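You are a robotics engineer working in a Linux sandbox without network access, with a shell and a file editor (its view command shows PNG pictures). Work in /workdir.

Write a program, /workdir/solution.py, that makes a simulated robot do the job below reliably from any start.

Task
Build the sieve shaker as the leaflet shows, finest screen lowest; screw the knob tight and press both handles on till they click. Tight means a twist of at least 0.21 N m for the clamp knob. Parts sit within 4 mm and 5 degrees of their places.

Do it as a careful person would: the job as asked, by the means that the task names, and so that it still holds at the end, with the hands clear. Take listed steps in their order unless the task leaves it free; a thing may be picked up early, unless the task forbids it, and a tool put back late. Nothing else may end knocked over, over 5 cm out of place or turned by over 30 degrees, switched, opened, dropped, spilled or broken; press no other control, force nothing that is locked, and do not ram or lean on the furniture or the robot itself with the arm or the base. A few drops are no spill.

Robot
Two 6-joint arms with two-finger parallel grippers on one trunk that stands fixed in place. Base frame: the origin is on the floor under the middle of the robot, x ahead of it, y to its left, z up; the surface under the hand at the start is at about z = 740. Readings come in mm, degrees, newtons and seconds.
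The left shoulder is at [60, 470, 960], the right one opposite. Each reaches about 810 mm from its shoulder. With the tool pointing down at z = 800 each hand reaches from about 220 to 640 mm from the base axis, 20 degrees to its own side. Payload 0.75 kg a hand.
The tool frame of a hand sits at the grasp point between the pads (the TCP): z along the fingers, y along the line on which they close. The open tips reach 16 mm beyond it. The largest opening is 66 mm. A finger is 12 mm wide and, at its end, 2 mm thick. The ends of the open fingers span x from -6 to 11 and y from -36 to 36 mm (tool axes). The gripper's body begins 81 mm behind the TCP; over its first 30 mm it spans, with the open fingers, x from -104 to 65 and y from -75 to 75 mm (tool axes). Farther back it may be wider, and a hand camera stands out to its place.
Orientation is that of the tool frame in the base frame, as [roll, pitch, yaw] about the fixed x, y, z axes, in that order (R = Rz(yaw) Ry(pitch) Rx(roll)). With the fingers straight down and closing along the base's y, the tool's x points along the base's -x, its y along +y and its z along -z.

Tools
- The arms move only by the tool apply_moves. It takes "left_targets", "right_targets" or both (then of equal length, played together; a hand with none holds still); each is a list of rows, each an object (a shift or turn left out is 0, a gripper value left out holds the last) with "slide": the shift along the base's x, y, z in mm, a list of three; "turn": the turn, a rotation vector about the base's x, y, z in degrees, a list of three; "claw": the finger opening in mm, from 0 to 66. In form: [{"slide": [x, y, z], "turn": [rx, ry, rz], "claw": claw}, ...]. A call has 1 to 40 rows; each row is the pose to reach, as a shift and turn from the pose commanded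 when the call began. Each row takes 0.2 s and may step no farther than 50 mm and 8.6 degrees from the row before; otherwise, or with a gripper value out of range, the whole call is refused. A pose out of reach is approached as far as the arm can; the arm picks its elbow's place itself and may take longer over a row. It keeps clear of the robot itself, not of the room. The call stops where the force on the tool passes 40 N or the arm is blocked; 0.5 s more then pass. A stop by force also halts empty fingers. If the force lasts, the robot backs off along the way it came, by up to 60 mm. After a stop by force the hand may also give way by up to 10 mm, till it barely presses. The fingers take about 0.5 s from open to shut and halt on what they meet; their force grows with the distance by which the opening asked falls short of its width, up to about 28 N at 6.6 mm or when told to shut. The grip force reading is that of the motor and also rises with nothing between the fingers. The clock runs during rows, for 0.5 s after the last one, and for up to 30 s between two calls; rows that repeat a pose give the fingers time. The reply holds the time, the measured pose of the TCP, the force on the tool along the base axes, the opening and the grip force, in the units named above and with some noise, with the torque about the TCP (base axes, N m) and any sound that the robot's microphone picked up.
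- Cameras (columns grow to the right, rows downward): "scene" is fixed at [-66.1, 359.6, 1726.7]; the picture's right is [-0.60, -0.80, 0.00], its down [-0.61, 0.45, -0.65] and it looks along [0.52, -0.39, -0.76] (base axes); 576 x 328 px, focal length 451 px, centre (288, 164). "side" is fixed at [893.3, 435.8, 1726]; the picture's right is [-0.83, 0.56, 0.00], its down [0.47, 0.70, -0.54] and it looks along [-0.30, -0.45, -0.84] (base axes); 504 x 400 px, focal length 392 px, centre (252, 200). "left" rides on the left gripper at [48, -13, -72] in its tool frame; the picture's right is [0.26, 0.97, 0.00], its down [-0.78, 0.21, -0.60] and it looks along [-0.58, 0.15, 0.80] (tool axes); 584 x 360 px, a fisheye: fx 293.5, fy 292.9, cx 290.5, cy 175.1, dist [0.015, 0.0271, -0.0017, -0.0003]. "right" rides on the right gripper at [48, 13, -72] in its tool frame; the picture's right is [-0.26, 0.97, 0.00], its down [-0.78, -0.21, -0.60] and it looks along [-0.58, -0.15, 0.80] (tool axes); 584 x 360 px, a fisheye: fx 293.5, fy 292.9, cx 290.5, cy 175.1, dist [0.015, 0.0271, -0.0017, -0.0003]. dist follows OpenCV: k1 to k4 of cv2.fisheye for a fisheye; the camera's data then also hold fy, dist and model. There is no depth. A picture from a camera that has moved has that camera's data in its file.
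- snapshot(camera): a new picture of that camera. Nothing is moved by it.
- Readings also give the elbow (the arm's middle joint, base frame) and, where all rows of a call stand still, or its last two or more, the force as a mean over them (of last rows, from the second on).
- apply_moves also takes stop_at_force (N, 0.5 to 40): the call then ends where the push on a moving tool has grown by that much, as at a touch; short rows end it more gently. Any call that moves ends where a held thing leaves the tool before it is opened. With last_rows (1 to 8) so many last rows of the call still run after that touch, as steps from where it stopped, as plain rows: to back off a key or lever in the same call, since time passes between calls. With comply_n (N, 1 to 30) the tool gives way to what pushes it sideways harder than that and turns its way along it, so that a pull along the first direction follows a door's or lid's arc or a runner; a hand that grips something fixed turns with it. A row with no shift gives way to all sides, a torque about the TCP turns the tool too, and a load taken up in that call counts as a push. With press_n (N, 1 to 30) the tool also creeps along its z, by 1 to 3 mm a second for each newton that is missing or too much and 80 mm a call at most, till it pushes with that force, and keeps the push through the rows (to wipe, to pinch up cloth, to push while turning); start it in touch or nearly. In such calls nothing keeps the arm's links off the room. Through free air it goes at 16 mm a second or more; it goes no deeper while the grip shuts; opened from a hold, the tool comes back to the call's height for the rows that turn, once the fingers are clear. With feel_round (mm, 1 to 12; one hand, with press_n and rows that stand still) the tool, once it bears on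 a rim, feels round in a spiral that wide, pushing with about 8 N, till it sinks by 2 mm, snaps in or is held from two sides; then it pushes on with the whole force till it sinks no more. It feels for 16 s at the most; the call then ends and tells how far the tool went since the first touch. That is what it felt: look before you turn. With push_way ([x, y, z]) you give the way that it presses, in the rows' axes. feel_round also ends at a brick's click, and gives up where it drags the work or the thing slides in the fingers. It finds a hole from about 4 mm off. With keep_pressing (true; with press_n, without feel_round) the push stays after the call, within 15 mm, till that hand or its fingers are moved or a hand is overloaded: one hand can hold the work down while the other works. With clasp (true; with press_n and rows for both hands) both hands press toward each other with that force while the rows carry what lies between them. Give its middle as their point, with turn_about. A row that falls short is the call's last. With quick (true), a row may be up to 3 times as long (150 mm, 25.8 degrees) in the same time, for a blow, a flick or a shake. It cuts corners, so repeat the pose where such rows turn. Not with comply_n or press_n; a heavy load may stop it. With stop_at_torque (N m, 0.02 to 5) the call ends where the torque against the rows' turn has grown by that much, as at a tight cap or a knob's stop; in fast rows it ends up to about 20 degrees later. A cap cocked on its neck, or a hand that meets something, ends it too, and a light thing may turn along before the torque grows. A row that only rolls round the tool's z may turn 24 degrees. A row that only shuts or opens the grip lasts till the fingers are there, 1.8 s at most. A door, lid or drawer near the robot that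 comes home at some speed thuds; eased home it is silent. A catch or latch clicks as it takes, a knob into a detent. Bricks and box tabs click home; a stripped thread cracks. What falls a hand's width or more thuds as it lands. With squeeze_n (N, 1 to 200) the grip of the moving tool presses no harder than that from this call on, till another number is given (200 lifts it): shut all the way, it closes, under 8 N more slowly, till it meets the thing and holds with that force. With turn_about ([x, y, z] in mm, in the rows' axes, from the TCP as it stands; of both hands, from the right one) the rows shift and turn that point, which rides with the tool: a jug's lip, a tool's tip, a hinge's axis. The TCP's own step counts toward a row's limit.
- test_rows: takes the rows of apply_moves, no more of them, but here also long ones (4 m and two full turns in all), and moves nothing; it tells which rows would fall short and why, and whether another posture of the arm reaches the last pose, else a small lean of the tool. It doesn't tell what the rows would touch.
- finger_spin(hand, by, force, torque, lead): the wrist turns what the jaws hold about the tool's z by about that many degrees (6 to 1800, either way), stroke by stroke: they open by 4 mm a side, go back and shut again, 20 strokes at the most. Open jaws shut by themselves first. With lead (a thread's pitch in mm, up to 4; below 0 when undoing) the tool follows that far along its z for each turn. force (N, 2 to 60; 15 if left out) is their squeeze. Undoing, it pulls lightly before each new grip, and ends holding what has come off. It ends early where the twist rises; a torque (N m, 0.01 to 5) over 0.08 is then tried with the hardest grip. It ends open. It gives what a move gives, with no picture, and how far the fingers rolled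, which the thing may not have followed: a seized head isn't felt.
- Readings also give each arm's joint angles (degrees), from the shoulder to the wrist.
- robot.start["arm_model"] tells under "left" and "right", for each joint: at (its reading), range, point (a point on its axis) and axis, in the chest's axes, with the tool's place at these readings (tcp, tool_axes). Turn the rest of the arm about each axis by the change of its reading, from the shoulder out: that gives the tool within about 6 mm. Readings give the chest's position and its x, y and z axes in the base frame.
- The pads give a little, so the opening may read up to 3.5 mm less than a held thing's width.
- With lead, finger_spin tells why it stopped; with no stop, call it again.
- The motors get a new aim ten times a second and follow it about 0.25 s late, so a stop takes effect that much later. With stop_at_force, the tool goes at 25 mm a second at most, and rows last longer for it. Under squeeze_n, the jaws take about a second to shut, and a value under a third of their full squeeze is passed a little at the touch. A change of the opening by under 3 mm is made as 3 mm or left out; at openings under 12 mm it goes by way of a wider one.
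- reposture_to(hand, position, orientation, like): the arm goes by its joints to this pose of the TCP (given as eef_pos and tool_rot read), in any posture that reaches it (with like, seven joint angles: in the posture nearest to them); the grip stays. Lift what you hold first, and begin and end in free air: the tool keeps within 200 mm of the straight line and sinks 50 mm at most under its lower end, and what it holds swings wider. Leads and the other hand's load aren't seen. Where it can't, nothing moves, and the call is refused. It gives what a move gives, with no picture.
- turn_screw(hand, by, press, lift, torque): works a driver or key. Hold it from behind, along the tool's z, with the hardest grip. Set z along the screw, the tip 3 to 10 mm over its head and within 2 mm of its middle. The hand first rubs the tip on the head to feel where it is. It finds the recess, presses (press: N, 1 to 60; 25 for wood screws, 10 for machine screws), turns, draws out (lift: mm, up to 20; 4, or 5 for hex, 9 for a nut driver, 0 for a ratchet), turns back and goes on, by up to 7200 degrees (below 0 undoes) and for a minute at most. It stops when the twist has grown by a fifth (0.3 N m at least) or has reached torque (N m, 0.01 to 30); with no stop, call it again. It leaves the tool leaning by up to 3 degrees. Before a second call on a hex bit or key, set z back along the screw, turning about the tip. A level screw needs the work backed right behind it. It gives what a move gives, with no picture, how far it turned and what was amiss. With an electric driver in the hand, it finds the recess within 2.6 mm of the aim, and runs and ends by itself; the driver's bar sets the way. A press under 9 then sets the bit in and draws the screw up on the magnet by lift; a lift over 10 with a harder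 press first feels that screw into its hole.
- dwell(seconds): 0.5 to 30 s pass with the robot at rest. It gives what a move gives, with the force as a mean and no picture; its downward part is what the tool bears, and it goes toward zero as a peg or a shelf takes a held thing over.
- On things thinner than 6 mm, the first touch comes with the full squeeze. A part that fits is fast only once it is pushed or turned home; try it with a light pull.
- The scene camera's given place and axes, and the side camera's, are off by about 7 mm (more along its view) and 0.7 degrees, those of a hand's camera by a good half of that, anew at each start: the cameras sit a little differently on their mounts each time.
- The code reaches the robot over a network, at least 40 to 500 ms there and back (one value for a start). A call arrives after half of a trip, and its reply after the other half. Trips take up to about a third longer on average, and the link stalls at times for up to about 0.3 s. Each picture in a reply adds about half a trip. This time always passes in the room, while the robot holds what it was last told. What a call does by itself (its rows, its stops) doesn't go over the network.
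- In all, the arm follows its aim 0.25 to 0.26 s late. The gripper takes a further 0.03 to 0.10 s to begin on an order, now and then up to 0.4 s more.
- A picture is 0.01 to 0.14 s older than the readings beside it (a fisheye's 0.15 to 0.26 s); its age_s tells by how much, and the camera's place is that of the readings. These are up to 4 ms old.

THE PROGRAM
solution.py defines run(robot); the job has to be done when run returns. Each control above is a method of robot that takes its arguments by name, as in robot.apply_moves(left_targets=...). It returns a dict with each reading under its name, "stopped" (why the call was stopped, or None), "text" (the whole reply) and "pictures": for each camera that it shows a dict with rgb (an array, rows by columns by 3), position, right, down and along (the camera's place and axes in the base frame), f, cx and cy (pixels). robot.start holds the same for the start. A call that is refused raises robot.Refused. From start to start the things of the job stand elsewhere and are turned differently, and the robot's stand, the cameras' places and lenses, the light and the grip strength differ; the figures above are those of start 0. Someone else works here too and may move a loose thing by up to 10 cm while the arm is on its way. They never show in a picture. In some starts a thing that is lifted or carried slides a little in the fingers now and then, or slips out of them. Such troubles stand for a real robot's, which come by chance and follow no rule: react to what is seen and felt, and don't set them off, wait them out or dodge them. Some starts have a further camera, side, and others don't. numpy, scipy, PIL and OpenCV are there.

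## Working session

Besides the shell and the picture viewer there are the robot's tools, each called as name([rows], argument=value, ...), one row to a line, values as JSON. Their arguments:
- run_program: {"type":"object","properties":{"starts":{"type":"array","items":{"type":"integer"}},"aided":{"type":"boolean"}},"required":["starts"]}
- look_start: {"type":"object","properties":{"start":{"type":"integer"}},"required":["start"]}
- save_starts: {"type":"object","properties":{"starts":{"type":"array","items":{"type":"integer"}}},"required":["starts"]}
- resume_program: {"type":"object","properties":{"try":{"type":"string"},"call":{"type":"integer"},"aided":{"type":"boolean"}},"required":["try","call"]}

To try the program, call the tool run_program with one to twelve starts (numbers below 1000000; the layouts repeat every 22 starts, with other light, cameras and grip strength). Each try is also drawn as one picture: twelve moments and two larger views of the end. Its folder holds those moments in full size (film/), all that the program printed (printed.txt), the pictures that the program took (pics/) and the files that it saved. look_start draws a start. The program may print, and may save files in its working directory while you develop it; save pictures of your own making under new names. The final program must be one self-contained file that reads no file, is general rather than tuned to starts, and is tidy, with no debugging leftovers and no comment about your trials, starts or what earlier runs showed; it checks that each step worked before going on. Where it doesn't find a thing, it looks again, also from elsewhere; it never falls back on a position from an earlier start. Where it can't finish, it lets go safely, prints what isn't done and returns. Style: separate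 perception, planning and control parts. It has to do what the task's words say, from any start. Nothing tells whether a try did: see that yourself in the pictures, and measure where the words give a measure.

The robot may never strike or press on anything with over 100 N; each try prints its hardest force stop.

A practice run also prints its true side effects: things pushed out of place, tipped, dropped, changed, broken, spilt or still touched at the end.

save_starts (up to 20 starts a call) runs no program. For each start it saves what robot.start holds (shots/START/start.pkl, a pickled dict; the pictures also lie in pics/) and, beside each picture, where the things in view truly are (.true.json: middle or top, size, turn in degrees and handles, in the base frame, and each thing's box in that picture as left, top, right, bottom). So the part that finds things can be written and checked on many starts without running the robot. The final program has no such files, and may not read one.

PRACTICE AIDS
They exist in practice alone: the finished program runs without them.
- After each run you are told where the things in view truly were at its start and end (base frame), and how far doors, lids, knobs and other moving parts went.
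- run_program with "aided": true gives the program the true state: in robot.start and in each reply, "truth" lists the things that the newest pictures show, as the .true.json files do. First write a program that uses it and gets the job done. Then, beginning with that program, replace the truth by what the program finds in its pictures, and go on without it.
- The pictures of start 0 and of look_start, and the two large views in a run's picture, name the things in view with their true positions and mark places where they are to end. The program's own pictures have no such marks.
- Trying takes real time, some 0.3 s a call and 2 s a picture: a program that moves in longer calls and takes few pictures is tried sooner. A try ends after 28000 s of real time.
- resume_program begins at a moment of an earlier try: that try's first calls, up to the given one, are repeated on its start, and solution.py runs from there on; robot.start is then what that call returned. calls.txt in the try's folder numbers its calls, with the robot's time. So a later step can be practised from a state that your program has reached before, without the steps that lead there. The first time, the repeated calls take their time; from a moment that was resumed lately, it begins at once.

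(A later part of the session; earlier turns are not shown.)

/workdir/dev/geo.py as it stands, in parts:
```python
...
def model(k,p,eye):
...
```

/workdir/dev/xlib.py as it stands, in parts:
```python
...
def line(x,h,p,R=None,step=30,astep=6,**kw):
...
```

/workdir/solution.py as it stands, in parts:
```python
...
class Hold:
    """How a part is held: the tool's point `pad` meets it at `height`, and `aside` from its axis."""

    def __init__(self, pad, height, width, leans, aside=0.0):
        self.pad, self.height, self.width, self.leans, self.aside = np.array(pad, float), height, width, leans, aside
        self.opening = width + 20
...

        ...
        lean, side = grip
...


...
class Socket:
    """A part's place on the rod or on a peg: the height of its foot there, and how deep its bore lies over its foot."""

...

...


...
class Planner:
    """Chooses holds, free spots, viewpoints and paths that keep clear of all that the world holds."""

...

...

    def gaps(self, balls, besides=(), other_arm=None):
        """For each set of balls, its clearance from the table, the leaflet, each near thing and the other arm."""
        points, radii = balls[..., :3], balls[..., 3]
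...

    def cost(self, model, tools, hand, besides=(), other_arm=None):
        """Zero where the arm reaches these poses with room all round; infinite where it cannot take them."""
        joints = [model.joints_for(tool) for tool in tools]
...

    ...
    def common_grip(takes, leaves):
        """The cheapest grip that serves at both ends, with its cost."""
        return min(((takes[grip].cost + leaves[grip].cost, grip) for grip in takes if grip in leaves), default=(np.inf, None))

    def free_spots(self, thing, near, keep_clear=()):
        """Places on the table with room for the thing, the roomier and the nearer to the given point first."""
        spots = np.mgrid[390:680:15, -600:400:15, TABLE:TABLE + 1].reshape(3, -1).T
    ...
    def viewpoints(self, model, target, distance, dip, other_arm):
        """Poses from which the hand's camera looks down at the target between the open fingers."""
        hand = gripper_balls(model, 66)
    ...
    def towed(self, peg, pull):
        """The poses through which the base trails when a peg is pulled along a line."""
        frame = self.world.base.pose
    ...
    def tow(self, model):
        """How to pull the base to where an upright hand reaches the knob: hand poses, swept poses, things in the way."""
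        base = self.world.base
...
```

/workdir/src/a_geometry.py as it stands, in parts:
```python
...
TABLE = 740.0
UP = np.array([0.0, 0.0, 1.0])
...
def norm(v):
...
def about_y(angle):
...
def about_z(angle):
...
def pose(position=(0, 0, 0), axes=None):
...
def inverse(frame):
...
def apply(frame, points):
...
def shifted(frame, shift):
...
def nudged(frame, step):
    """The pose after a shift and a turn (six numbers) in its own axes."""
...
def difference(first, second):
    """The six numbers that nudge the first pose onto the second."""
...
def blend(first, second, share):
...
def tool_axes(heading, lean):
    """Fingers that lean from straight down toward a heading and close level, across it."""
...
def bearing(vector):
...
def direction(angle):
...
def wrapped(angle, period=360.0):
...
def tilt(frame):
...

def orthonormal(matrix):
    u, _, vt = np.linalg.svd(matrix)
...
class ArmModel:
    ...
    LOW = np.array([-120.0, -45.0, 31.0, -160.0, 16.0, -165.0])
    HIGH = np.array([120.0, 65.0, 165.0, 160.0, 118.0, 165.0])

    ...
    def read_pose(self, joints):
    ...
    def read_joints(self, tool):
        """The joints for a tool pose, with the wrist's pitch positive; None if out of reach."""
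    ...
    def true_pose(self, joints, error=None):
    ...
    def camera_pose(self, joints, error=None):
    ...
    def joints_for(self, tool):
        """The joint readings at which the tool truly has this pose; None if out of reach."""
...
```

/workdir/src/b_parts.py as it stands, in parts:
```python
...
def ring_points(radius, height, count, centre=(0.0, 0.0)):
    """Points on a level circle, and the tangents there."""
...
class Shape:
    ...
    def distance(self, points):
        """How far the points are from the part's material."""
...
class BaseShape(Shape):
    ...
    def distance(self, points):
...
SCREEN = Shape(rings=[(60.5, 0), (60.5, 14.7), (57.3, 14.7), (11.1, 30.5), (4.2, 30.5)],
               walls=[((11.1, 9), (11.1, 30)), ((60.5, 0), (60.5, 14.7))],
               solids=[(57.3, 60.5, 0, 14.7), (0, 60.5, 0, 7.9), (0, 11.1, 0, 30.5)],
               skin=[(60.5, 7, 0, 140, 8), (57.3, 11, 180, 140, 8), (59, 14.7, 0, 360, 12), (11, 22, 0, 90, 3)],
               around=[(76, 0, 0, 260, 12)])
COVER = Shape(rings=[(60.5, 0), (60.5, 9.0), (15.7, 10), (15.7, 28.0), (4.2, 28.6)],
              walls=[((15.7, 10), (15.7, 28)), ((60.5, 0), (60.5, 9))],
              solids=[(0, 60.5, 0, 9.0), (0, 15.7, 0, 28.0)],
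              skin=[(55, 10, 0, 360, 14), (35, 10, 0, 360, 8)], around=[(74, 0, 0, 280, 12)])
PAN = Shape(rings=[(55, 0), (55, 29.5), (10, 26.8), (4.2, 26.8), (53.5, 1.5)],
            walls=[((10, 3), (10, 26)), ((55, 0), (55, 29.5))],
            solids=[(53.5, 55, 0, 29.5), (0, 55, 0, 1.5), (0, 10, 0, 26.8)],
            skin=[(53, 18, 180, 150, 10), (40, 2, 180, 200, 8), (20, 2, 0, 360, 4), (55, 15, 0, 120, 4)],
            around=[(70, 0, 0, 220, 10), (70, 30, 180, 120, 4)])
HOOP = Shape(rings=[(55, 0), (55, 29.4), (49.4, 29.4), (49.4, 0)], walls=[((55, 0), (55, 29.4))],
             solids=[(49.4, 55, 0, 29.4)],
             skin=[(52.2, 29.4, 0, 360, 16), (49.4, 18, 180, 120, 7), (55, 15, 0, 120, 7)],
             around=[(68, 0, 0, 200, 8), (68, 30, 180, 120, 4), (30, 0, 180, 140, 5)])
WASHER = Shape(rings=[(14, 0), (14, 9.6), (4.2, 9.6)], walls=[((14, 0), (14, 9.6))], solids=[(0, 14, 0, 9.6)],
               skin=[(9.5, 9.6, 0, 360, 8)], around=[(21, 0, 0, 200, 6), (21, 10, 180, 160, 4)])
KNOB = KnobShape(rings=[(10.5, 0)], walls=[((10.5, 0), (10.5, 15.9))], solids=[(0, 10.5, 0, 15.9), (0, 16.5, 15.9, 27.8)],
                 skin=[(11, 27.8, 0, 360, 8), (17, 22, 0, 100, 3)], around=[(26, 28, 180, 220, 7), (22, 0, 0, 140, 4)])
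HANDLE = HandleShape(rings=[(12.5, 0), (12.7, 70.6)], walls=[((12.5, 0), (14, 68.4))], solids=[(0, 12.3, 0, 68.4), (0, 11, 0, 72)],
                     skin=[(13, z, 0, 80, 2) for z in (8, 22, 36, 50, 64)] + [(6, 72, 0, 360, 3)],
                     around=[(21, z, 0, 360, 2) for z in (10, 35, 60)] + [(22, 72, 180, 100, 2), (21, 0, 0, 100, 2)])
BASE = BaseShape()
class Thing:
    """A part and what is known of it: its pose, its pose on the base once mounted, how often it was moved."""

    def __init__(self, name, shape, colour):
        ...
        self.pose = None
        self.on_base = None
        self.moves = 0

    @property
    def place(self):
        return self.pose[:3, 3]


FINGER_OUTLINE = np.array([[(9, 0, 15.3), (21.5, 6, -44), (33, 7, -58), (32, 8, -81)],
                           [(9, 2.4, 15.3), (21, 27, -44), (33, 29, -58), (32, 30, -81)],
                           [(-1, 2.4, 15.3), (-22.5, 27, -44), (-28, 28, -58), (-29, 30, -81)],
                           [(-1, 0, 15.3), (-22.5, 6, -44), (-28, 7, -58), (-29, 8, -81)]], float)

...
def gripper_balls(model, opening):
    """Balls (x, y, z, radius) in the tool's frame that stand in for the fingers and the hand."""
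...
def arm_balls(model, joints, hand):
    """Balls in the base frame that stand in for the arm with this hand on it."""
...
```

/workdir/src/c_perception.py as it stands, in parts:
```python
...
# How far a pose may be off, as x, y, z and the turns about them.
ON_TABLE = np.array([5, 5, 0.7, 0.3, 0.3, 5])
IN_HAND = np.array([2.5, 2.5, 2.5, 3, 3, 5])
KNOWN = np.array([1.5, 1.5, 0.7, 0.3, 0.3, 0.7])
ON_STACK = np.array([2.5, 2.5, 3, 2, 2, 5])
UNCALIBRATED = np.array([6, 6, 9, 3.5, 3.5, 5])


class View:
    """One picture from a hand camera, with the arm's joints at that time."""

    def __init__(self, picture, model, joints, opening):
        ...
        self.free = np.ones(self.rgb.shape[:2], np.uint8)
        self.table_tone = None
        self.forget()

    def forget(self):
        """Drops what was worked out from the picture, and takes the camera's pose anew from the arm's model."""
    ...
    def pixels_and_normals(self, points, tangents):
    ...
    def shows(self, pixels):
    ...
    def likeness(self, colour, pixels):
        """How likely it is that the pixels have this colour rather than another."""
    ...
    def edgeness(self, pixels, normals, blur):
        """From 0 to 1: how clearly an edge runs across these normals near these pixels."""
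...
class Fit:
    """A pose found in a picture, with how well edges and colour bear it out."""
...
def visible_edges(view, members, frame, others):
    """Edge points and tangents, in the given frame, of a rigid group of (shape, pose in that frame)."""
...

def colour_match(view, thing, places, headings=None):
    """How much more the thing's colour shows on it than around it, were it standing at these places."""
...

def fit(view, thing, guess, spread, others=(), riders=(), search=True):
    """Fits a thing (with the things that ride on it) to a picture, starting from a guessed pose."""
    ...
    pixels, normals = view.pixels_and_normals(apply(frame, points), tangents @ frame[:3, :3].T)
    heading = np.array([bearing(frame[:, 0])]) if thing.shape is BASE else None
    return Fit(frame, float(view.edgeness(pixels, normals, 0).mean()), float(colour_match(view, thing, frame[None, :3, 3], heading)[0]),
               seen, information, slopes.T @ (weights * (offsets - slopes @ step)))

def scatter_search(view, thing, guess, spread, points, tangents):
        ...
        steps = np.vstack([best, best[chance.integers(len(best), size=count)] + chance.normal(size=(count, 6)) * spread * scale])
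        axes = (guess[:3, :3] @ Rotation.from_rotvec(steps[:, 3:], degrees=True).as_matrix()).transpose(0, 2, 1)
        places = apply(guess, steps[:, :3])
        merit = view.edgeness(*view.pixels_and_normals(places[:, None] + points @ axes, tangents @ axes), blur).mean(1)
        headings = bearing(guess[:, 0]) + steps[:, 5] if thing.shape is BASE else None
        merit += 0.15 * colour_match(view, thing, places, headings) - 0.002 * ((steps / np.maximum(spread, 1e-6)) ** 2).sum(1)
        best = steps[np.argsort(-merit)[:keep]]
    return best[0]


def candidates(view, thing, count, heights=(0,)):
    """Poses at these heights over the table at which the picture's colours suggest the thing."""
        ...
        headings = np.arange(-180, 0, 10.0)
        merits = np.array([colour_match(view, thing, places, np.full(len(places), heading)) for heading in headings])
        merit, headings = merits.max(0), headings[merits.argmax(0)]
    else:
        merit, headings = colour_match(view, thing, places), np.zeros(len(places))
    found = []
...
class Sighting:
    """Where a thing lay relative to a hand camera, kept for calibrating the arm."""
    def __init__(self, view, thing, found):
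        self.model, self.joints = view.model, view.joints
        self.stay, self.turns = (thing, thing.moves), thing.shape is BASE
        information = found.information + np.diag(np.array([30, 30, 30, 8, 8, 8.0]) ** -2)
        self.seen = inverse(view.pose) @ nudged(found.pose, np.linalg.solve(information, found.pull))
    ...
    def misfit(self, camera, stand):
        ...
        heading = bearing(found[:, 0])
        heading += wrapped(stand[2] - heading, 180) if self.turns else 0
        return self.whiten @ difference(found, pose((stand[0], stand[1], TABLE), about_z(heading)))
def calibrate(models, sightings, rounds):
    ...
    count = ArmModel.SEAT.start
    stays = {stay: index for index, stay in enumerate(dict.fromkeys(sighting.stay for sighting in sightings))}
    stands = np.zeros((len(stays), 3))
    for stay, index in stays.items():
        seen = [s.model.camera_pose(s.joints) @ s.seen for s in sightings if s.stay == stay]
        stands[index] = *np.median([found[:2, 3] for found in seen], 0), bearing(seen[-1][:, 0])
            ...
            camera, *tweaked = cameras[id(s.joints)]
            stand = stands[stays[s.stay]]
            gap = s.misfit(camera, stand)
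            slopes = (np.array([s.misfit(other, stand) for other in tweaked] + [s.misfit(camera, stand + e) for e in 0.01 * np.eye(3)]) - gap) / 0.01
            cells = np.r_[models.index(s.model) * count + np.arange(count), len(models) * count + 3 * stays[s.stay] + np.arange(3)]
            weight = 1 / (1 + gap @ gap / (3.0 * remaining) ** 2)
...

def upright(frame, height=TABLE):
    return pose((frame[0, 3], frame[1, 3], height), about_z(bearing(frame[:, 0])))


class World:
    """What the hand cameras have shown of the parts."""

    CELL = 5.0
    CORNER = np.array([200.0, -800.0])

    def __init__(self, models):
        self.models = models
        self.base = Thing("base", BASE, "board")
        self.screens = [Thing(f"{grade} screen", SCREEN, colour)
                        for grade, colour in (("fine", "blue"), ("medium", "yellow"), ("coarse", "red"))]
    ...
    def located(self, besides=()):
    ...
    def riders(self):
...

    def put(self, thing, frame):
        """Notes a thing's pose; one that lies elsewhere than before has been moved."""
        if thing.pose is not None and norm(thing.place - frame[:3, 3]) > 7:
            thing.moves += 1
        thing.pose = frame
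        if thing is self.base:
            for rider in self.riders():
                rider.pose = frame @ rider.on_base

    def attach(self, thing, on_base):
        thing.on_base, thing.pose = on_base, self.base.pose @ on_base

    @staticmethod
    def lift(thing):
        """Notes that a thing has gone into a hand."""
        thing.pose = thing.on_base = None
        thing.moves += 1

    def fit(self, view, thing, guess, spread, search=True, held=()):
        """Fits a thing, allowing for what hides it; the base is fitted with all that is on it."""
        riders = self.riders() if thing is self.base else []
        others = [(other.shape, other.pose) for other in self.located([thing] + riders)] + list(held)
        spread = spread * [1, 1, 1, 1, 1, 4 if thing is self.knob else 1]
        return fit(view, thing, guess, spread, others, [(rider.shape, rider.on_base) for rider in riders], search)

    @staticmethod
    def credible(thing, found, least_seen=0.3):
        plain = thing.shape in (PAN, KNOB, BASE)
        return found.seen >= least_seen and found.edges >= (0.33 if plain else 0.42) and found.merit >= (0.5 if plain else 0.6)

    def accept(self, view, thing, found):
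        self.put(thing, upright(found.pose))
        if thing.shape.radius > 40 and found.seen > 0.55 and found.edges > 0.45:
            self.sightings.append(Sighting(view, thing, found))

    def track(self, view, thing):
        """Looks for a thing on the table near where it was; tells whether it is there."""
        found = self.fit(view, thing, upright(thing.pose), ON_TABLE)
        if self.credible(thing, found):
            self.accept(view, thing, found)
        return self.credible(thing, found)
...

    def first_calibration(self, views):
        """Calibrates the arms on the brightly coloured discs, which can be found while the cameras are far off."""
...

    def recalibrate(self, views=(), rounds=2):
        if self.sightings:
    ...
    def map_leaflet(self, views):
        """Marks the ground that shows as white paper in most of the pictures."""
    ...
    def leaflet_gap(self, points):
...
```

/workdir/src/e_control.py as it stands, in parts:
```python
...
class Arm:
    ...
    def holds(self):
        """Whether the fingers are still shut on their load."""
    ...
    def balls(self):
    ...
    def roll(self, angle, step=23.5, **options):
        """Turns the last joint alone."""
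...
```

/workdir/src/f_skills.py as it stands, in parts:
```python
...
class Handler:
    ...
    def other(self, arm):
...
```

```bash
cd /workdir; mkdir -p old; cp -r src old/src_ctx3; python - <<'E'
import re
def sub(f,a,b,n=1):
    s=open(f).read(); assert s.count(a)>=1,(f,a); 
    if n==1: assert s.count(a)==1,(f,a,s.count(a))
    open(f,'w').write(s.replace(a,b))
g='src/a_geometry.py'
sub(g,"HIGH = np.array([120.0, 65.0,","HIGH = np.array([120.0, 69.0,")
sub(g,'''def orthonormal(matrix):''','''def upright(frame, height=TABLE):
    return pose((frame[0, 3], frame[1, 3], height), about_z(bearing(frame[:, 0])))


def spun(frame, angle):
    """The pose turned about its own z."""
    return frame @ pose(axes=about_z(angle))


def backed(tool, distance):
    return shifted(tool, -distance * tool[:3, 2])


def orthonormal(matrix):''')
b='src/b_parts.py'
sub(b,'''    """A part and what is known of it: its pose, its pose on the base once mounted, how often it was moved."""''','''    """A part and what is known of it: its pose, and its pose on the base once it is mounted."""''')
sub(b,'''        self.on_base = None
        self.moves = 0
''','''        self.on_base = None
''')
sub(b,'''        return self.pose[:3, 3]
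''','''        return self.pose[:3, 3]

    @property
    def stands(self):
        """Whether it stands upright on the table."""
        return self.place[2] < TABLE + 5.5 and tilt(self.pose) < 4
''')
c='src/c_perception.py'
sub(c,'''def upright(frame, height=TABLE):
    return pose((frame[0, 3], frame[1, 3], height), about_z(bearing(frame[:, 0])))


''','')
sub(c,'''ON_TABLE = np.array([5, 5, 0.7, 0.3, 0.3, 5])
IN_HAND = np.array([2.5, 2.5, 2.5, 3, 3, 5])
KNOWN = np.array([1.5, 1.5, 0.7, 0.3, 0.3, 0.7])
ON_STACK = np.array([2.5, 2.5, 3, 2, 2, 5])
UNCALIBRATED = np.array([6, 6, 9, 3.5, 3.5, 5])
''','''ON_TABLE = np.array([5, 5, 0.7, 0.3, 0.3, 5])
BEFORE_HAND = np.array([5, 5, 2, 0.3, 0.3, 5])
IN_HAND = np.array([2.5, 2.5, 2.5, 3, 3, 5])
KNOWN = np.array([1.5, 1.5, 0.7, 0.3, 0.3, 0.7])
SEATED = np.array([2, 2, 1, 0.3, 0.3, 5])
ASKEW = np.array([4, 4, 4, 4, 4, 5])
UNCALIBRATED = np.array([6, 6, 9, 3.5, 3.5, 5])
''')
# colour match for any pose
s=open(c).read()
i=s.index('def colour_match('); j=s.index('def fit(view')
s=s[:i]+'''def colour_match(view, thing, places, axes):
    """How much more the thing's colour shows on it than around it, were it at these places with these axes."""
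    up = np.broadcast_to(axes[..., 2], places.shape)
    across = np.cross(up, axes[..., 0] if thing.shape is BASE else view.eye - places)
    across /= np.linalg.norm(across, axis=1, keepdims=True)
    facing = np.stack([np.cross(across, up), across, up], 1)
    shares = []
    for points, colours in ((thing.shape.skin, {thing.colour}), (thing.shape.around, {thing.colour, "white"})):
        pixels = view.pixels(places[:, None] + points @ facing)
        shares.append(sum(view.likeness(colour, pixels) for colour in colours).sum(1)
                      / np.maximum(view.shows(pixels).sum(1), 0.6 * len(points)))
    return shares[0] - shares[1]


'''+s[j:]
open(c,'w').write(s)
sub(c,'''    heading = np.array([bearing(frame[:, 0])]) if thing.shape is BASE else None
    return Fit(frame, float(view.edgeness(pixels, normals, 0).mean()), float(colour_match(view, thing, frame[None, :3, 3], heading)[0]),
               seen, information, slopes.T @ (weights * (offsets - slopes @ step)))''','''    colour = colour_match(view, thing, frame[None, :3, 3], frame[:3, :3])[0]
    return Fit(frame, view.edgeness(pixels, normals, 0).mean(), colour, seen, information, slopes.T @ (weights * (offsets - slopes @ step)))''')
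sub(c,'''        axes = (guess[:3, :3] @ Rotation.from_rotvec(steps[:, 3:], degrees=True).as_matrix()).transpose(0, 2, 1)
        places = apply(guess, steps[:, :3])
        merit = view.edgeness(*view.pixels_and_normals(places[:, None] + points @ axes, tangents @ axes), blur).mean(1)
        headings = bearing(guess[:, 0]) + steps[:, 5] if thing.shape is BASE else None
        merit += 0.15 * colour_match(view, thing, places, headings) - 0.002 * ((steps / np.maximum(spread, 1e-6)) ** 2).sum(1)
        best = steps[np.argsort(-merit)[:keep]]
    return best[0]
''','''        merit = agreement(view, thing, guess, steps, points, tangents, blur) - 0.002 * ((steps / np.maximum(spread, 1e-6)) ** 2).sum(1)
        best = steps[np.argsort(-merit)[:keep]]
    return np.r_[best[0, :5], wrapped(best[0, 5], thing.shape.period or 360)]


def agreement(view, thing, guess, steps, points, tangents, blur):
    """How well edges and colour agree with the picture under each of these nudges of the guess."""
    places, axes = apply(guess, steps[:, :3]), guess[:3, :3] @ Rotation.from_rotvec(steps[:, 3:], degrees=True).as_matrix()
    rows = axes.transpose(0, 2, 1)
    edges = view.edgeness(*view.pixels_and_normals(places[:, None] + points @ rows, tangents @ rows), blur).mean(1)
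    return edges + 0.15 * colour_match(view, thing, places, axes)
''')
sub(c,'''        merits = np.array([colour_match(view, thing, places, np.full(len(places), heading)) for heading in headings])''','''        merits = np.array([colour_match(view, thing, places, about_z(heading)) for heading in headings])''')
sub(c,'''colour_match(view, thing, places), np.zeros(len(places))''','''colour_match(view, thing, places, np.eye(3)), np.zeros(len(places))''')
sub(c,'''        self.model, self.joints = view.model, view.joints
        self.stay, self.turns = (thing, thing.moves), thing.shape is BASE
''','''        self.model, self.joints, self.thing = view.model, view.joints, thing
''')
sub(c,"if self.turns else 0","if self.thing.shape is BASE else 0")
sub(c,'''    stays = {stay: index for index, stay in enumerate(dict.fromkeys(sighting.stay for sighting in sightings))}
    stands = np.zeros((len(stays), 3))
    for stay, index in stays.items():
        seen = [s.model.camera_pose(s.joints) @ s.seen for s in sightings if s.stay == stay]''','''    things = list(dict.fromkeys(sighting.thing for sighting in sightings))
    stands = np.zeros((len(things), 3))
    for index, thing in enumerate(things):
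        seen = [s.model.camera_pose(s.joints) @ s.seen for s in sightings if s.thing is thing]''')
sub(c,"stand = stands[stays[s.stay]]","stand = stands[things.index(s.thing)]")
sub(c,"3 * stays[s.stay]","3 * things.index(s.thing)")
s=open(c).read()
i=s.index('    def put(self, thing, frame):'); j=s.index('    def first_calibration(')
s=s[:i]+'''    def put(self, thing, frame):
        thing.pose = frame
        if thing is self.base:
            for rider in self.riders():
                rider.pose = frame @ rider.on_base

    def attach(self, thing, on_base):
        thing.on_base, thing.pose = on_base, self.base.pose @ on_base

    def members(self, thing):
        """What moves with a thing, as (shape, pose on it)."""
        return [(rider.shape, rider.on_base) for rider in self.riders()] if thing is self.base else []

    def fit(self, view, thing, guess, spread, search=True):
        """Fits a thing, allowing for what hides it; the base is fitted with all that is on it."""
        others = self.located([thing] + (self.riders() if thing is self.base else []))
        spread = spread * [1, 1, 1, 1, 1, 4 if thing is self.knob else 1]
        return fit(view, thing, guess, spread, [(other.shape, other.pose) for other in others] + view.held, self.members(thing), search)

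    @staticmethod
    def credible(thing, found, least_seen=0.3):
        plain = thing.shape in (PAN, KNOB, BASE)
        return found.seen >= least_seen and found.edges >= (0.33 if plain else 0.42) and found.merit >= (0.5 if plain else 0.6)

    def track(self, view, thing, spread=BEFORE_HAND):
        """Looks for a thing near where it was; tells whether it is there."""
        stands = thing.stands
        found = self.fit(view, thing, upright(thing.pose), spread) if stands else self.fit(view, thing, thing.pose, ASKEW)
        if self.credible(thing, found):
            self.put(thing, upright(found.pose, min(found.pose[2, 3], TABLE + 5)) if stands else found.pose)
        return self.credible(thing, found)

    def fit_base(self, view):
        """Fits the base with all that is on it, near where it was or else as far off as it may have been moved."""
        base = self.base
        found = self.fit(view, base, base.pose, ON_TABLE)
        points, tangents, _ = visible_edges(view, [(BASE, np.eye(4))] + self.members(base), base.pose, [])
        if found.edges > 0.55 or len(points) < 12:
            return found
        some = np.random.default_rng(0).permutation(len(points))[:90]
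        grids = np.mgrid[-48:49:6, -114:115:6, -114:115:6].reshape(3, 17, -1).transpose(1, 2, 0)
        steps = np.dstack([grids[..., 1:], np.zeros_like(grids), grids[..., :1]])
        merit = np.concatenate([agreement(view, base, base.pose, layer, points[some], tangents[some], 3) for layer in steps])
        guesses = [nudged(base.pose, step) for step in steps.reshape(-1, 6)[np.argsort(-merit)[:12:2]]]
        return max([found] + [self.fit(view, base, guess, ON_TABLE) for guess in guesses], key=lambda found: found.edges * min(found.seen, 0.5))

    def is_taken(self, thing, frame):
        """Whether another thing is known to stand where this one would."""
        core = apply(frame, np.vstack([ring_points(0.5 * min(thing.shape.radius, 60), 5, 8)[0], [(0, 0, 5)]]))
        return any((other.shape.distance(apply(inverse(other.pose), core)) < 0).any()
                   or norm(other.place - frame[:3, 3]) < min(other.shape.radius, 55) for other in self.located([thing]))

    def search(self, views, thing):
        """Looks for a thing all over the table in these pictures; returns the fits of the place that most agree on."""
        hits = []
        for view in views:
            guesses = [guess for guess in candidates(view, thing, 7) if not self.is_taken(thing, guess)]
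            for guess in guesses[:3]:
                found = self.fit(view, thing, guess, ON_TABLE)
                if self.credible(thing, found, 0.5) and not self.is_taken(thing, found.pose) and self.leaflet_gap(found.pose[:2, 3]) > 0:
                    hits.append((view, found))
        groups = [dict(hit for hit in hits if norm(hit[1].pose[:2, 3] - centre.pose[:2, 3]) < 7) for _, centre in hits]
        group = max(groups, key=lambda group: sum(found.merit ** 3 * found.seen for found in group.values()), default={})
        if group:
            best = max(group, key=lambda view: group[view].seen / norm(view.eye - group[view].pose[:3, 3]))
            self.put(thing, upright(group[best].pose))
        return group

    def survey(self, views):
        """Finds all the parts, and calibrates the arms further on each large one."""
        self.first_calibration(views)
        self.map_leaflet(views)
        for thing in self.things:
            fits = self.search(views, thing)
            if fits and thing.shape.radius > 40:
                self.sightings += [Sighting(view, thing, found) for view, found in fits.items() if found.seen > 0.55 and found.edges > 0.45]
                self.recalibrate(views, 2)
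        for thing in self.located():
            for view in sorted(views, key=lambda view: -norm(view.eye - thing.place))[-4:]:
                self.track(view, thing, ON_TABLE)

'''+s[j:]
open(c,'w').write(s)
sub(c,"    def recalibrate(self, views=(), rounds=2):","    def recalibrate(self, views, rounds):")
sub(c,'''        self.table_tone = None
        self.forget()''','''        self.table_tone = None
        self.held = []
        self.forget()''')
sub(c,'''    """One picture from a hand camera, with the arm's joints at that time."""''','''    """One picture from a hand camera, with the arm's joints and the held parts (shape, pose) at that time."""''')
E
cat > src/d_planning.py <<'E'
# ======================================================================================
# Planning
# ======================================================================================

class Hold:
    """How a part is held: the tool's point `pad` meets it at `height`, and `aside` from its axis.

    A grip is the fingers' lean and the side of the axis; the fingers close along the part's x.
    """

    def __init__(self, pad, height, width, leans, aside=0.0, standoff=70.0):
        self.pad, self.height, self.width, self.leans, self.aside = np.array(pad, float), height, width, leans, aside
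        self.opening, self.standoff = width + 20, standoff
        self.grips = list(itertools.product(leans, (-1, 1) if aside else (0,)))

    def tool(self, frame, grip):
        """The tool's pose on a part that has this pose."""
        lean, side = grip
        axes = tool_axes(90, lean)
        return frame @ pose(np.array([-side * self.aside, 0, self.height]) - axes @ self.pad, axes)


HOLDS = {PAN: Hold((4, 0, 7), 20.5, 20, (53, 56, 50, 44, 36)),
         SCREEN: Hold((4, 0, 7), 22, 22, (45, 52, 38, 58, 30)),
         COVER: Hold((4, 0, 7), 21.5, 31, (45, 52, 38, 58, 30)),
         HOOP: Hold((4, 0, 7), 20, 5.5, (45, 52, 38, 58, 30), aside=52.2),
         WASHER: Hold((6, 0, 11), 7, 28, (38, 45, 30, 20)),
         KNOB: Hold((0, 0, 9), 22, 33, (0, 20, 35, 48), standoff=50),
         HANDLE: Hold((4, 0, 7), 36, 27, (45, 52, 38, 60, 30, 20))}
PEG_HOLD = Hold((4, 0, 9), BASE.PEG_TOP - 7, 8, (40, 30, 48, 20))
FINGERTIP_PRESS = Hold((4, 0, 15.3), HANDLE.height, -20, (0, 8, 16, 24), standoff=30)
# Where the shut fingertips bear on a part to draw it nearer: how far before its axis, and how high.
RAKE_POINTS = {HOOP: (38, 17), PAN: (42, 17), SCREEN: (48, 6.5), COVER: (48, 7)}
UPRIGHT_GRIP = (0, 0)
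LIFT = 30.0

Choice = collections.namedtuple("Choice", "cost frame")


class Socket:
    """A part's place on the rod or on a peg: the height of its foot there, and how deep its bore lies over its foot."""

    def __init__(self, seat, recess=0.0, centre=(0.0, 0.0), top=BASE.ROD_TOP):
        self.seat, self.entry, self.centre, self.top = seat, top - recess, centre, top

    def at(self, height):
        return np.array([*self.centre, height])


def facing(place, heading):
    """The upright pose of a part that the fingers take along this heading."""
    return pose(place, about_z(heading - 90))


def eased(rows):
    """Shares of a way, one a row, that start and end slowly."""
    time = np.linspace(0, 1, int(1.3 * rows) + 2)[1:]
    return time - 0.5 * np.sin(2 * np.pi * time) / (2 * np.pi)


def leg(model, first, last, step):
    """Joint readings, one a row, that take the tool straight where the wrist allows it, and else along an arc."""
    ends = model.read_pose(first), model.read_pose(last)
    way = difference(*ends)
    rows = max(norm(way[:3]) / step, norm(way[3:]) / 6, abs(last - first).max() / 10)
    path = [model.read_joints(blend(*ends, share)) for share in eased(rows)]
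    if min(map(model.room, path)) > min(model.room(first), model.room(last), 0) - 4 and abs(np.diff([first] + path, axis=0)).max() < 22:
        return path
    arc = [model.read_pose(first + share * (last - first)) for share in np.linspace(0, 1, 5)]
    moves = np.array([difference(one, other) for one, other in zip(arc, arc[1:])])
    rows = max(rows, 4 * np.linalg.norm(moves[:, :3], axis=1).max() / step, 4 * np.linalg.norm(moves[:, 3:], axis=1).max() / 6)
    return list(first + eased(rows)[:, None] * (last - first))


class Planner:
    """Chooses holds, free spots, viewpoints and paths that keep clear of all that the world holds."""

    MARGIN = 25.0
    SCREWING_REACH = 520.0

    def __init__(self, world):
        self.world = world

    def gaps(self, balls, besides=(), other_arm=None):
        """For each set of balls, its clearance from the table, the leaflet, each near thing and the other arm."""
        points, radii = balls[..., :3], balls[..., 3]
        distances = [points[..., 2] - TABLE, self.world.leaflet_gap(points) - 5]
        for thing in self.world.located(besides):
            if (np.linalg.norm(points[..., :2] - thing.place[:2], axis=-1) - radii).min() < thing.shape.radius + 100:
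                distances.append(thing.shape.distance(apply(inverse(thing.pose), points)))
        if other_arm is not None:
            some = np.vstack([other_arm[other_arm[:, 3] > 1], other_arm[other_arm[:, 3] <= 1][::6]])
            distances.append((np.linalg.norm(points[..., None, :] - some[:, :3], axis=-1) - some[:, 3]).min(-1) - 20)
        return (np.array(distances) - radii).min(-1)

    def cost(self, model, tools, hand, besides=(), other_arm=None):
        """Zero where the arm reaches these poses with room all round; infinite where it cannot take them."""
        joints = [model.joints_for(tool) for tool in tools]
        room = min(map(model.room, joints))
        if room < 0:
            return np.inf
        gaps = self.gaps(np.array([arm_balls(model, stop, hand) for stop in joints]), besides, other_arm).min(1)
        if gaps.min() < 0.5:
            return np.inf
        return (np.maximum(14 - gaps, 0) ** 2).sum() / 12 + max(12 - room, 0) ** 2 / 20

    def rise(self, thing, frame):
        """How far a thing has to be lifted from this pose to come free of the rod and the pegs."""
        foot = apply(inverse(self.world.base.pose), frame[:3, 3])
        posts = [((0, 0), BASE.ROD_TOP)] + [(peg, BASE.PEG_TOP) for peg in BASE.pegs]
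        return LIFT + max([0] + [top - foot[2] for centre, top in posts if norm(foot[:2] - centre) < thing.shape.radius])

    def choices(self, model, thing, frame, grips=None, hold=None, spins=None):
        """For each grip, the best turn of the thing about its axis for the hand to take it from this pose or leave it there."""
        hold = hold or HOLDS[thing.shape]
        hand = gripper_balls(model, hold.opening)
        ahead = bearing((direction(bearing(frame[:3, 3] - model.shoulder)) - 3 * UP) @ frame[:3, :3]) - 90
        swings = np.arange(-80, 81, 10) if spins is None else wrapped(spins - ahead)
        heights = np.arange(self.rise(thing, frame) if hold is not FINGERTIP_PRESS else 0, 0, -35)
        best = {}
        for grip, swing in itertools.product(hold.grips if grips is None else grips, swings):
            tool = hold.tool(spun(frame, ahead + swing), grip)
            stops = [backed(tool, share * hold.standoff) for share in (0, 0.5, 1)] + [shifted(tool, height * UP) for height in heights]
            cost = self.cost(model, stops, hand, [thing]) + (swing / 40) ** 2 + 0.5 * hold.leans.index(grip[0])
            if cost < best.get(grip, (np.inf,))[0]:
                best[grip] = Choice(cost, spun(frame, ahead + swing))
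        return best

    def picks(self, model, thing, grips=None):
        """The ways to take a thing from where it is; a standing knob is taken by its flats."""
        flats = np.arange(0, 360, 60) if thing.shape is KNOB and tilt(thing.pose) < 30 else None
        return self.choices(model, thing, thing.pose, grips, spins=flats)

    def mounts(self, model, thing, socket):
        """The ways to lower a thing onto its socket; the knob has to lie along the wrist's roll."""
        seat = pose(apply(self.world.base.pose, socket.at(socket.seat)))
        return self.choices(model, thing, seat, [UPRIGHT_GRIP] if thing.shape is KNOB else None)

    @staticmethod
    def common_grip(takes, leaves):
        """The cheapest grip that serves at both ends, with its cost."""
        return min(((takes[grip].cost + leaves[grip].cost, grip) for grip in takes if grip in leaves), default=(np.inf, None))

    def free_spots(self, thing, near, keep_clear=()):
        """Places on the table with room for the thing, the roomier and the nearer to the given point first."""
        spots = np.mgrid[390:680:15, -600:400:15, TABLE:TABLE + 1].reshape(3, -1).T
        bodies = [(other.shape, other.pose) for other in self.world.located([thing])] + list(keep_clear)
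        room = np.min([self.world.leaflet_gap(spots)] + [shape.distance(apply(inverse(frame), spots + 5 * UP)) for shape, frame in bodies], 0)
        room -= thing.shape.radius
        penalty = np.linalg.norm(spots[:, :2] - near[:2], axis=1) + 4 * np.maximum(45 - room, 0)
        penalty[room < 10] = np.inf
        while np.isfinite(penalty.min()):
            spot = spots[penalty.argmin()]
            yield pose(spot)
            penalty[np.linalg.norm(spots - spot, axis=1) < 25] = np.inf

    def shift(self, model, thing, taker, wanted, keep_clear=()):
        """How one arm can set the thing where the taker gets it with a wanted grip: cost, grip and new pose."""
        takes, found = self.picks(model, thing), []
        near = (model.shoulder + taker.shoulder) / 2 + ((340, 60, 0) if model is not taker else (400, 150 * model.sign, 0))
        for spot in itertools.islice(self.free_spots(thing, near, keep_clear), 30 if takes else 0):
            leaves = self.choices(model, thing, spot, list(takes))
            cost, grip = self.common_grip(takes, leaves)
            if grip is not None:
                cost += self.common_grip(self.choices(taker, thing, spot, list(wanted)), wanted)[0]
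            if np.isfinite(cost):
                found.append((cost, grip, leaves[grip].frame))
            if len(found) == 3:
                break
        return min(found, key=lambda way: way[0], default=(np.inf, None, None))

    def rake(self, model, thing):
        """Tool poses that set the shut fingertips into a thing's near side and draw it nearer, or None."""
        before, height = RAKE_POINTS.get(thing.shape, (0, thing.shape.height))
        hand, others, ways = gripper_balls(model, 0), self.world.located([thing]), []
        for veer, lean, swing, length in itertools.product((0, -30, 30), (50, 57, 42), (0, 25, -25, 45, -45), (80, 45)):
            heading = bearing(thing.place - model.shoulder) + veer
            pull, axes = -direction(heading), tool_axes(heading + swing, lean)
            tool = pose(thing.place + before * pull + height * UP - axes @ FINGERTIP_PRESS.pad, axes)
            tools = [shifted(tool, shift) for shift in (35 * UP, 0, length * pull, length * pull + 35 * UP)]
            end = thing.place + length * pull + 5 * UP
            if all(other.shape.distance(apply(inverse(other.pose), end)) > thing.shape.radius for other in others):
                ways.append((self.cost(model, tools, hand, [thing]) + abs(veer) / 10 - length / 10, tools))
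        cost, tools = min(ways, key=lambda way: way[0], default=(np.inf, None))
        return tools if np.isfinite(cost) else None

    def viewpoints(self, model, target, distance, dip, other_arm):
        """Poses from which the hand's camera looks down at the target between the open fingers."""
        hand = gripper_balls(model, 66)
        for swing in (0, 25, -25, 50, -50):
            heading = bearing(target - model.shoulder) + swing
            sight = about_z(heading) @ about_y(dip)[:, 0]
            axes = tool_axes(heading + 9 * model.sign, 62 - dip)
            tools = [pose(target - (distance + more) * sight - axes @ model.seat()[:3, 3], axes) for more in range(0, 300, 30)]
            yield from itertools.islice((tool for tool in tools if self.cost(model, [tool], hand, (), other_arm) < 3), 1)

    @staticmethod
    def raised(model, joints, height, back):
        """The joints that hold the tool at least this high and this much nearer to the shoulder, or nearer still if need be."""
        tool = model.true_pose(joints)
        inward = -direction(bearing(tool[:3, 3] - model.shoulder))
        for more in range(0, 160, 20):
            found = model.joints_for(shifted(tool, max(height - tool[2, 3], 0) * UP + (back + more) * inward))
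            if model.room(found) > 0:
                return found
        return joints

    def detours(self, model, start, goal):
        """Lists of stops between start and goal, the shortest first."""
        yield []
        for height, back in ((880, 0), (930, 0), (930, 50), (980, 0), (980, 60), (1030, 0), (1030, 80)):
            up, over = self.raised(model, start, height, back), self.raised(model, goal, height, 0)
            yield from ([up], [over], [up, over])
            if back:
                yield [up, self.raised(model, goal, height, back)]
        chance = np.random.default_rng(0)
        for _ in range(30):
            up, over = (self.raised(model, end, chance.uniform(820, 1060), chance.uniform(0, 80)) for end in (start, goal))
            yield [up, np.clip((up + over) / 2 + chance.normal((0, -10, 10, 0, 0, 0), 12), model.LOW, model.HIGH), over]

    def route(self, model, start, goal, hand, other_arm, step):
        """Rows of joints for a short way with a margin all round, or None; near its ends the margin may be less."""
        def rows(stops, step):
            return [joints for first, last in zip(stops, stops[1:]) for joints in leg(model, first, last, step)]

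        best = (np.inf, None)
        for vias in self.detours(model, start, goal):
            stops = [start, *vias, goal]
            path = [start] + rows(stops, 20)
            places = np.array([model.read_pose(joints)[:3, 3] for joints in path])
            length = np.linalg.norm(np.diff(places, axis=0), axis=1).sum()
            if length > best[0] - 30:
                continue
            gaps = self.gaps(np.array([arm_balls(model, joints, hand) for joints in path]), (), other_arm)
            from_start, from_goal = (np.linalg.norm(places - end, axis=1) for end in places[[0, -1]])
            needed = np.minimum(np.minimum(gaps[:, :1] + 0.2 * from_start, gaps[:, -1:] + 0.2 * from_goal) - 1.5, self.MARGIN)
            lack = np.maximum(needed - gaps, 0)
            if (lack < np.maximum(0.5 * needed, 2)).all():
                best = min(best, (length + 40 * lack.max(), stops), key=lambda way: way[0])
                if not lack.any() and len(vias) < 2:
                    break
        return best[1] and rows(best[1], step)

    def near_peg(self, model):
        base = self.world.base
        return min((apply(base.pose, [*peg, 0]) for peg in BASE.pegs), key=lambda peg: norm(peg - model.shoulder))

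    def towed(self, peg, pull):
        """The poses through which the base trails when a peg is pulled along a line."""
        frame = self.world.base.pose
        on_base = apply(inverse(frame), peg)
        poses = []
        for share in np.linspace(0, 1, int(norm(pull) / 20) + 2)[1:]:
            tail = apply(frame, -on_base)
            axes = about_z(bearing(peg + share * pull - tail) - bearing(on_base))
            frame = pose(peg + share * pull - axes @ on_base, axes)
            poses.append(frame)
        return poses

    def tow(self, model):
        """How to pull the base to where an upright hand reaches the knob: hand poses, swept poses, things in the way."""
        base = self.world.base
        peg, hand = self.near_peg(model), gripper_balls(model, PEG_HOLD.opening)
        loose = self.world.located([base] + self.world.riders())
        outline = BASE.edges(UP * 1e4)[0][:, :2]
        outline = np.c_[outline, np.full(len(outline), 5)]
        ways = []
        for end in np.mgrid[440:660:20, -560:-200:20, TABLE:TABLE + 1].reshape(3, -1).T:
            swept = self.towed(peg, end - peg)
            reach = norm((swept[-1][:3, 3] - model.shoulder)[:2])
            rim = np.array([apply(frame, outline) for frame in swept])
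            if not 440 < reach < self.SCREWING_REACH or rim[..., 0].min() < 350:
                continue
            if self.world.leaflet_gap(rim).min() < min(12, self.world.leaflet_gap(rim[0]).min()) or self.world.leaflet_gap(swept[-1][:3, 3]) < 150:
                continue
            blocking = [thing for thing in loose if min(BASE.distance(apply(inverse(frame), thing.place + 5 * UP)) for frame in swept)
                        < thing.shape.radius + 14]
            askew = abs(wrapped(bearing(swept[-1][:, 0]) - bearing(swept[-1][:3, 3] - model.shoulder) - 90, 180))
            ways.append((10 * len(blocking) + askew / 8 + norm(end - peg) / 40, end, swept, blocking))
        best = (np.inf, None, None, None)
        for penalty, end, swept, blocking in sorted(ways, key=lambda way: way[0])[:12]:
            for grip, swing in itertools.product(PEG_HOLD.grips, range(-30, 46, 15)):
                places = np.linspace(peg, end, len(swept) + 1)
                tools = [PEG_HOLD.tool(facing(place, bearing(place - model.shoulder) + swing), grip) for place in places]
                cost = penalty + (swing / 40) ** 2 + self.cost(model, [tools[0], backed(tools[0], PEG_HOLD.standoff)], hand, blocking)
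                if cost < best[0]:
                    cost += self.cost(model, tools[::2] + [backed(tools[-1], PEG_HOLD.standoff)], hand, blocking + [base] + self.world.riders())
                if cost < best[0]:
                    best = (cost, tools, swept, blocking)
        return best[1:]


E
```

```text
(no output)
```

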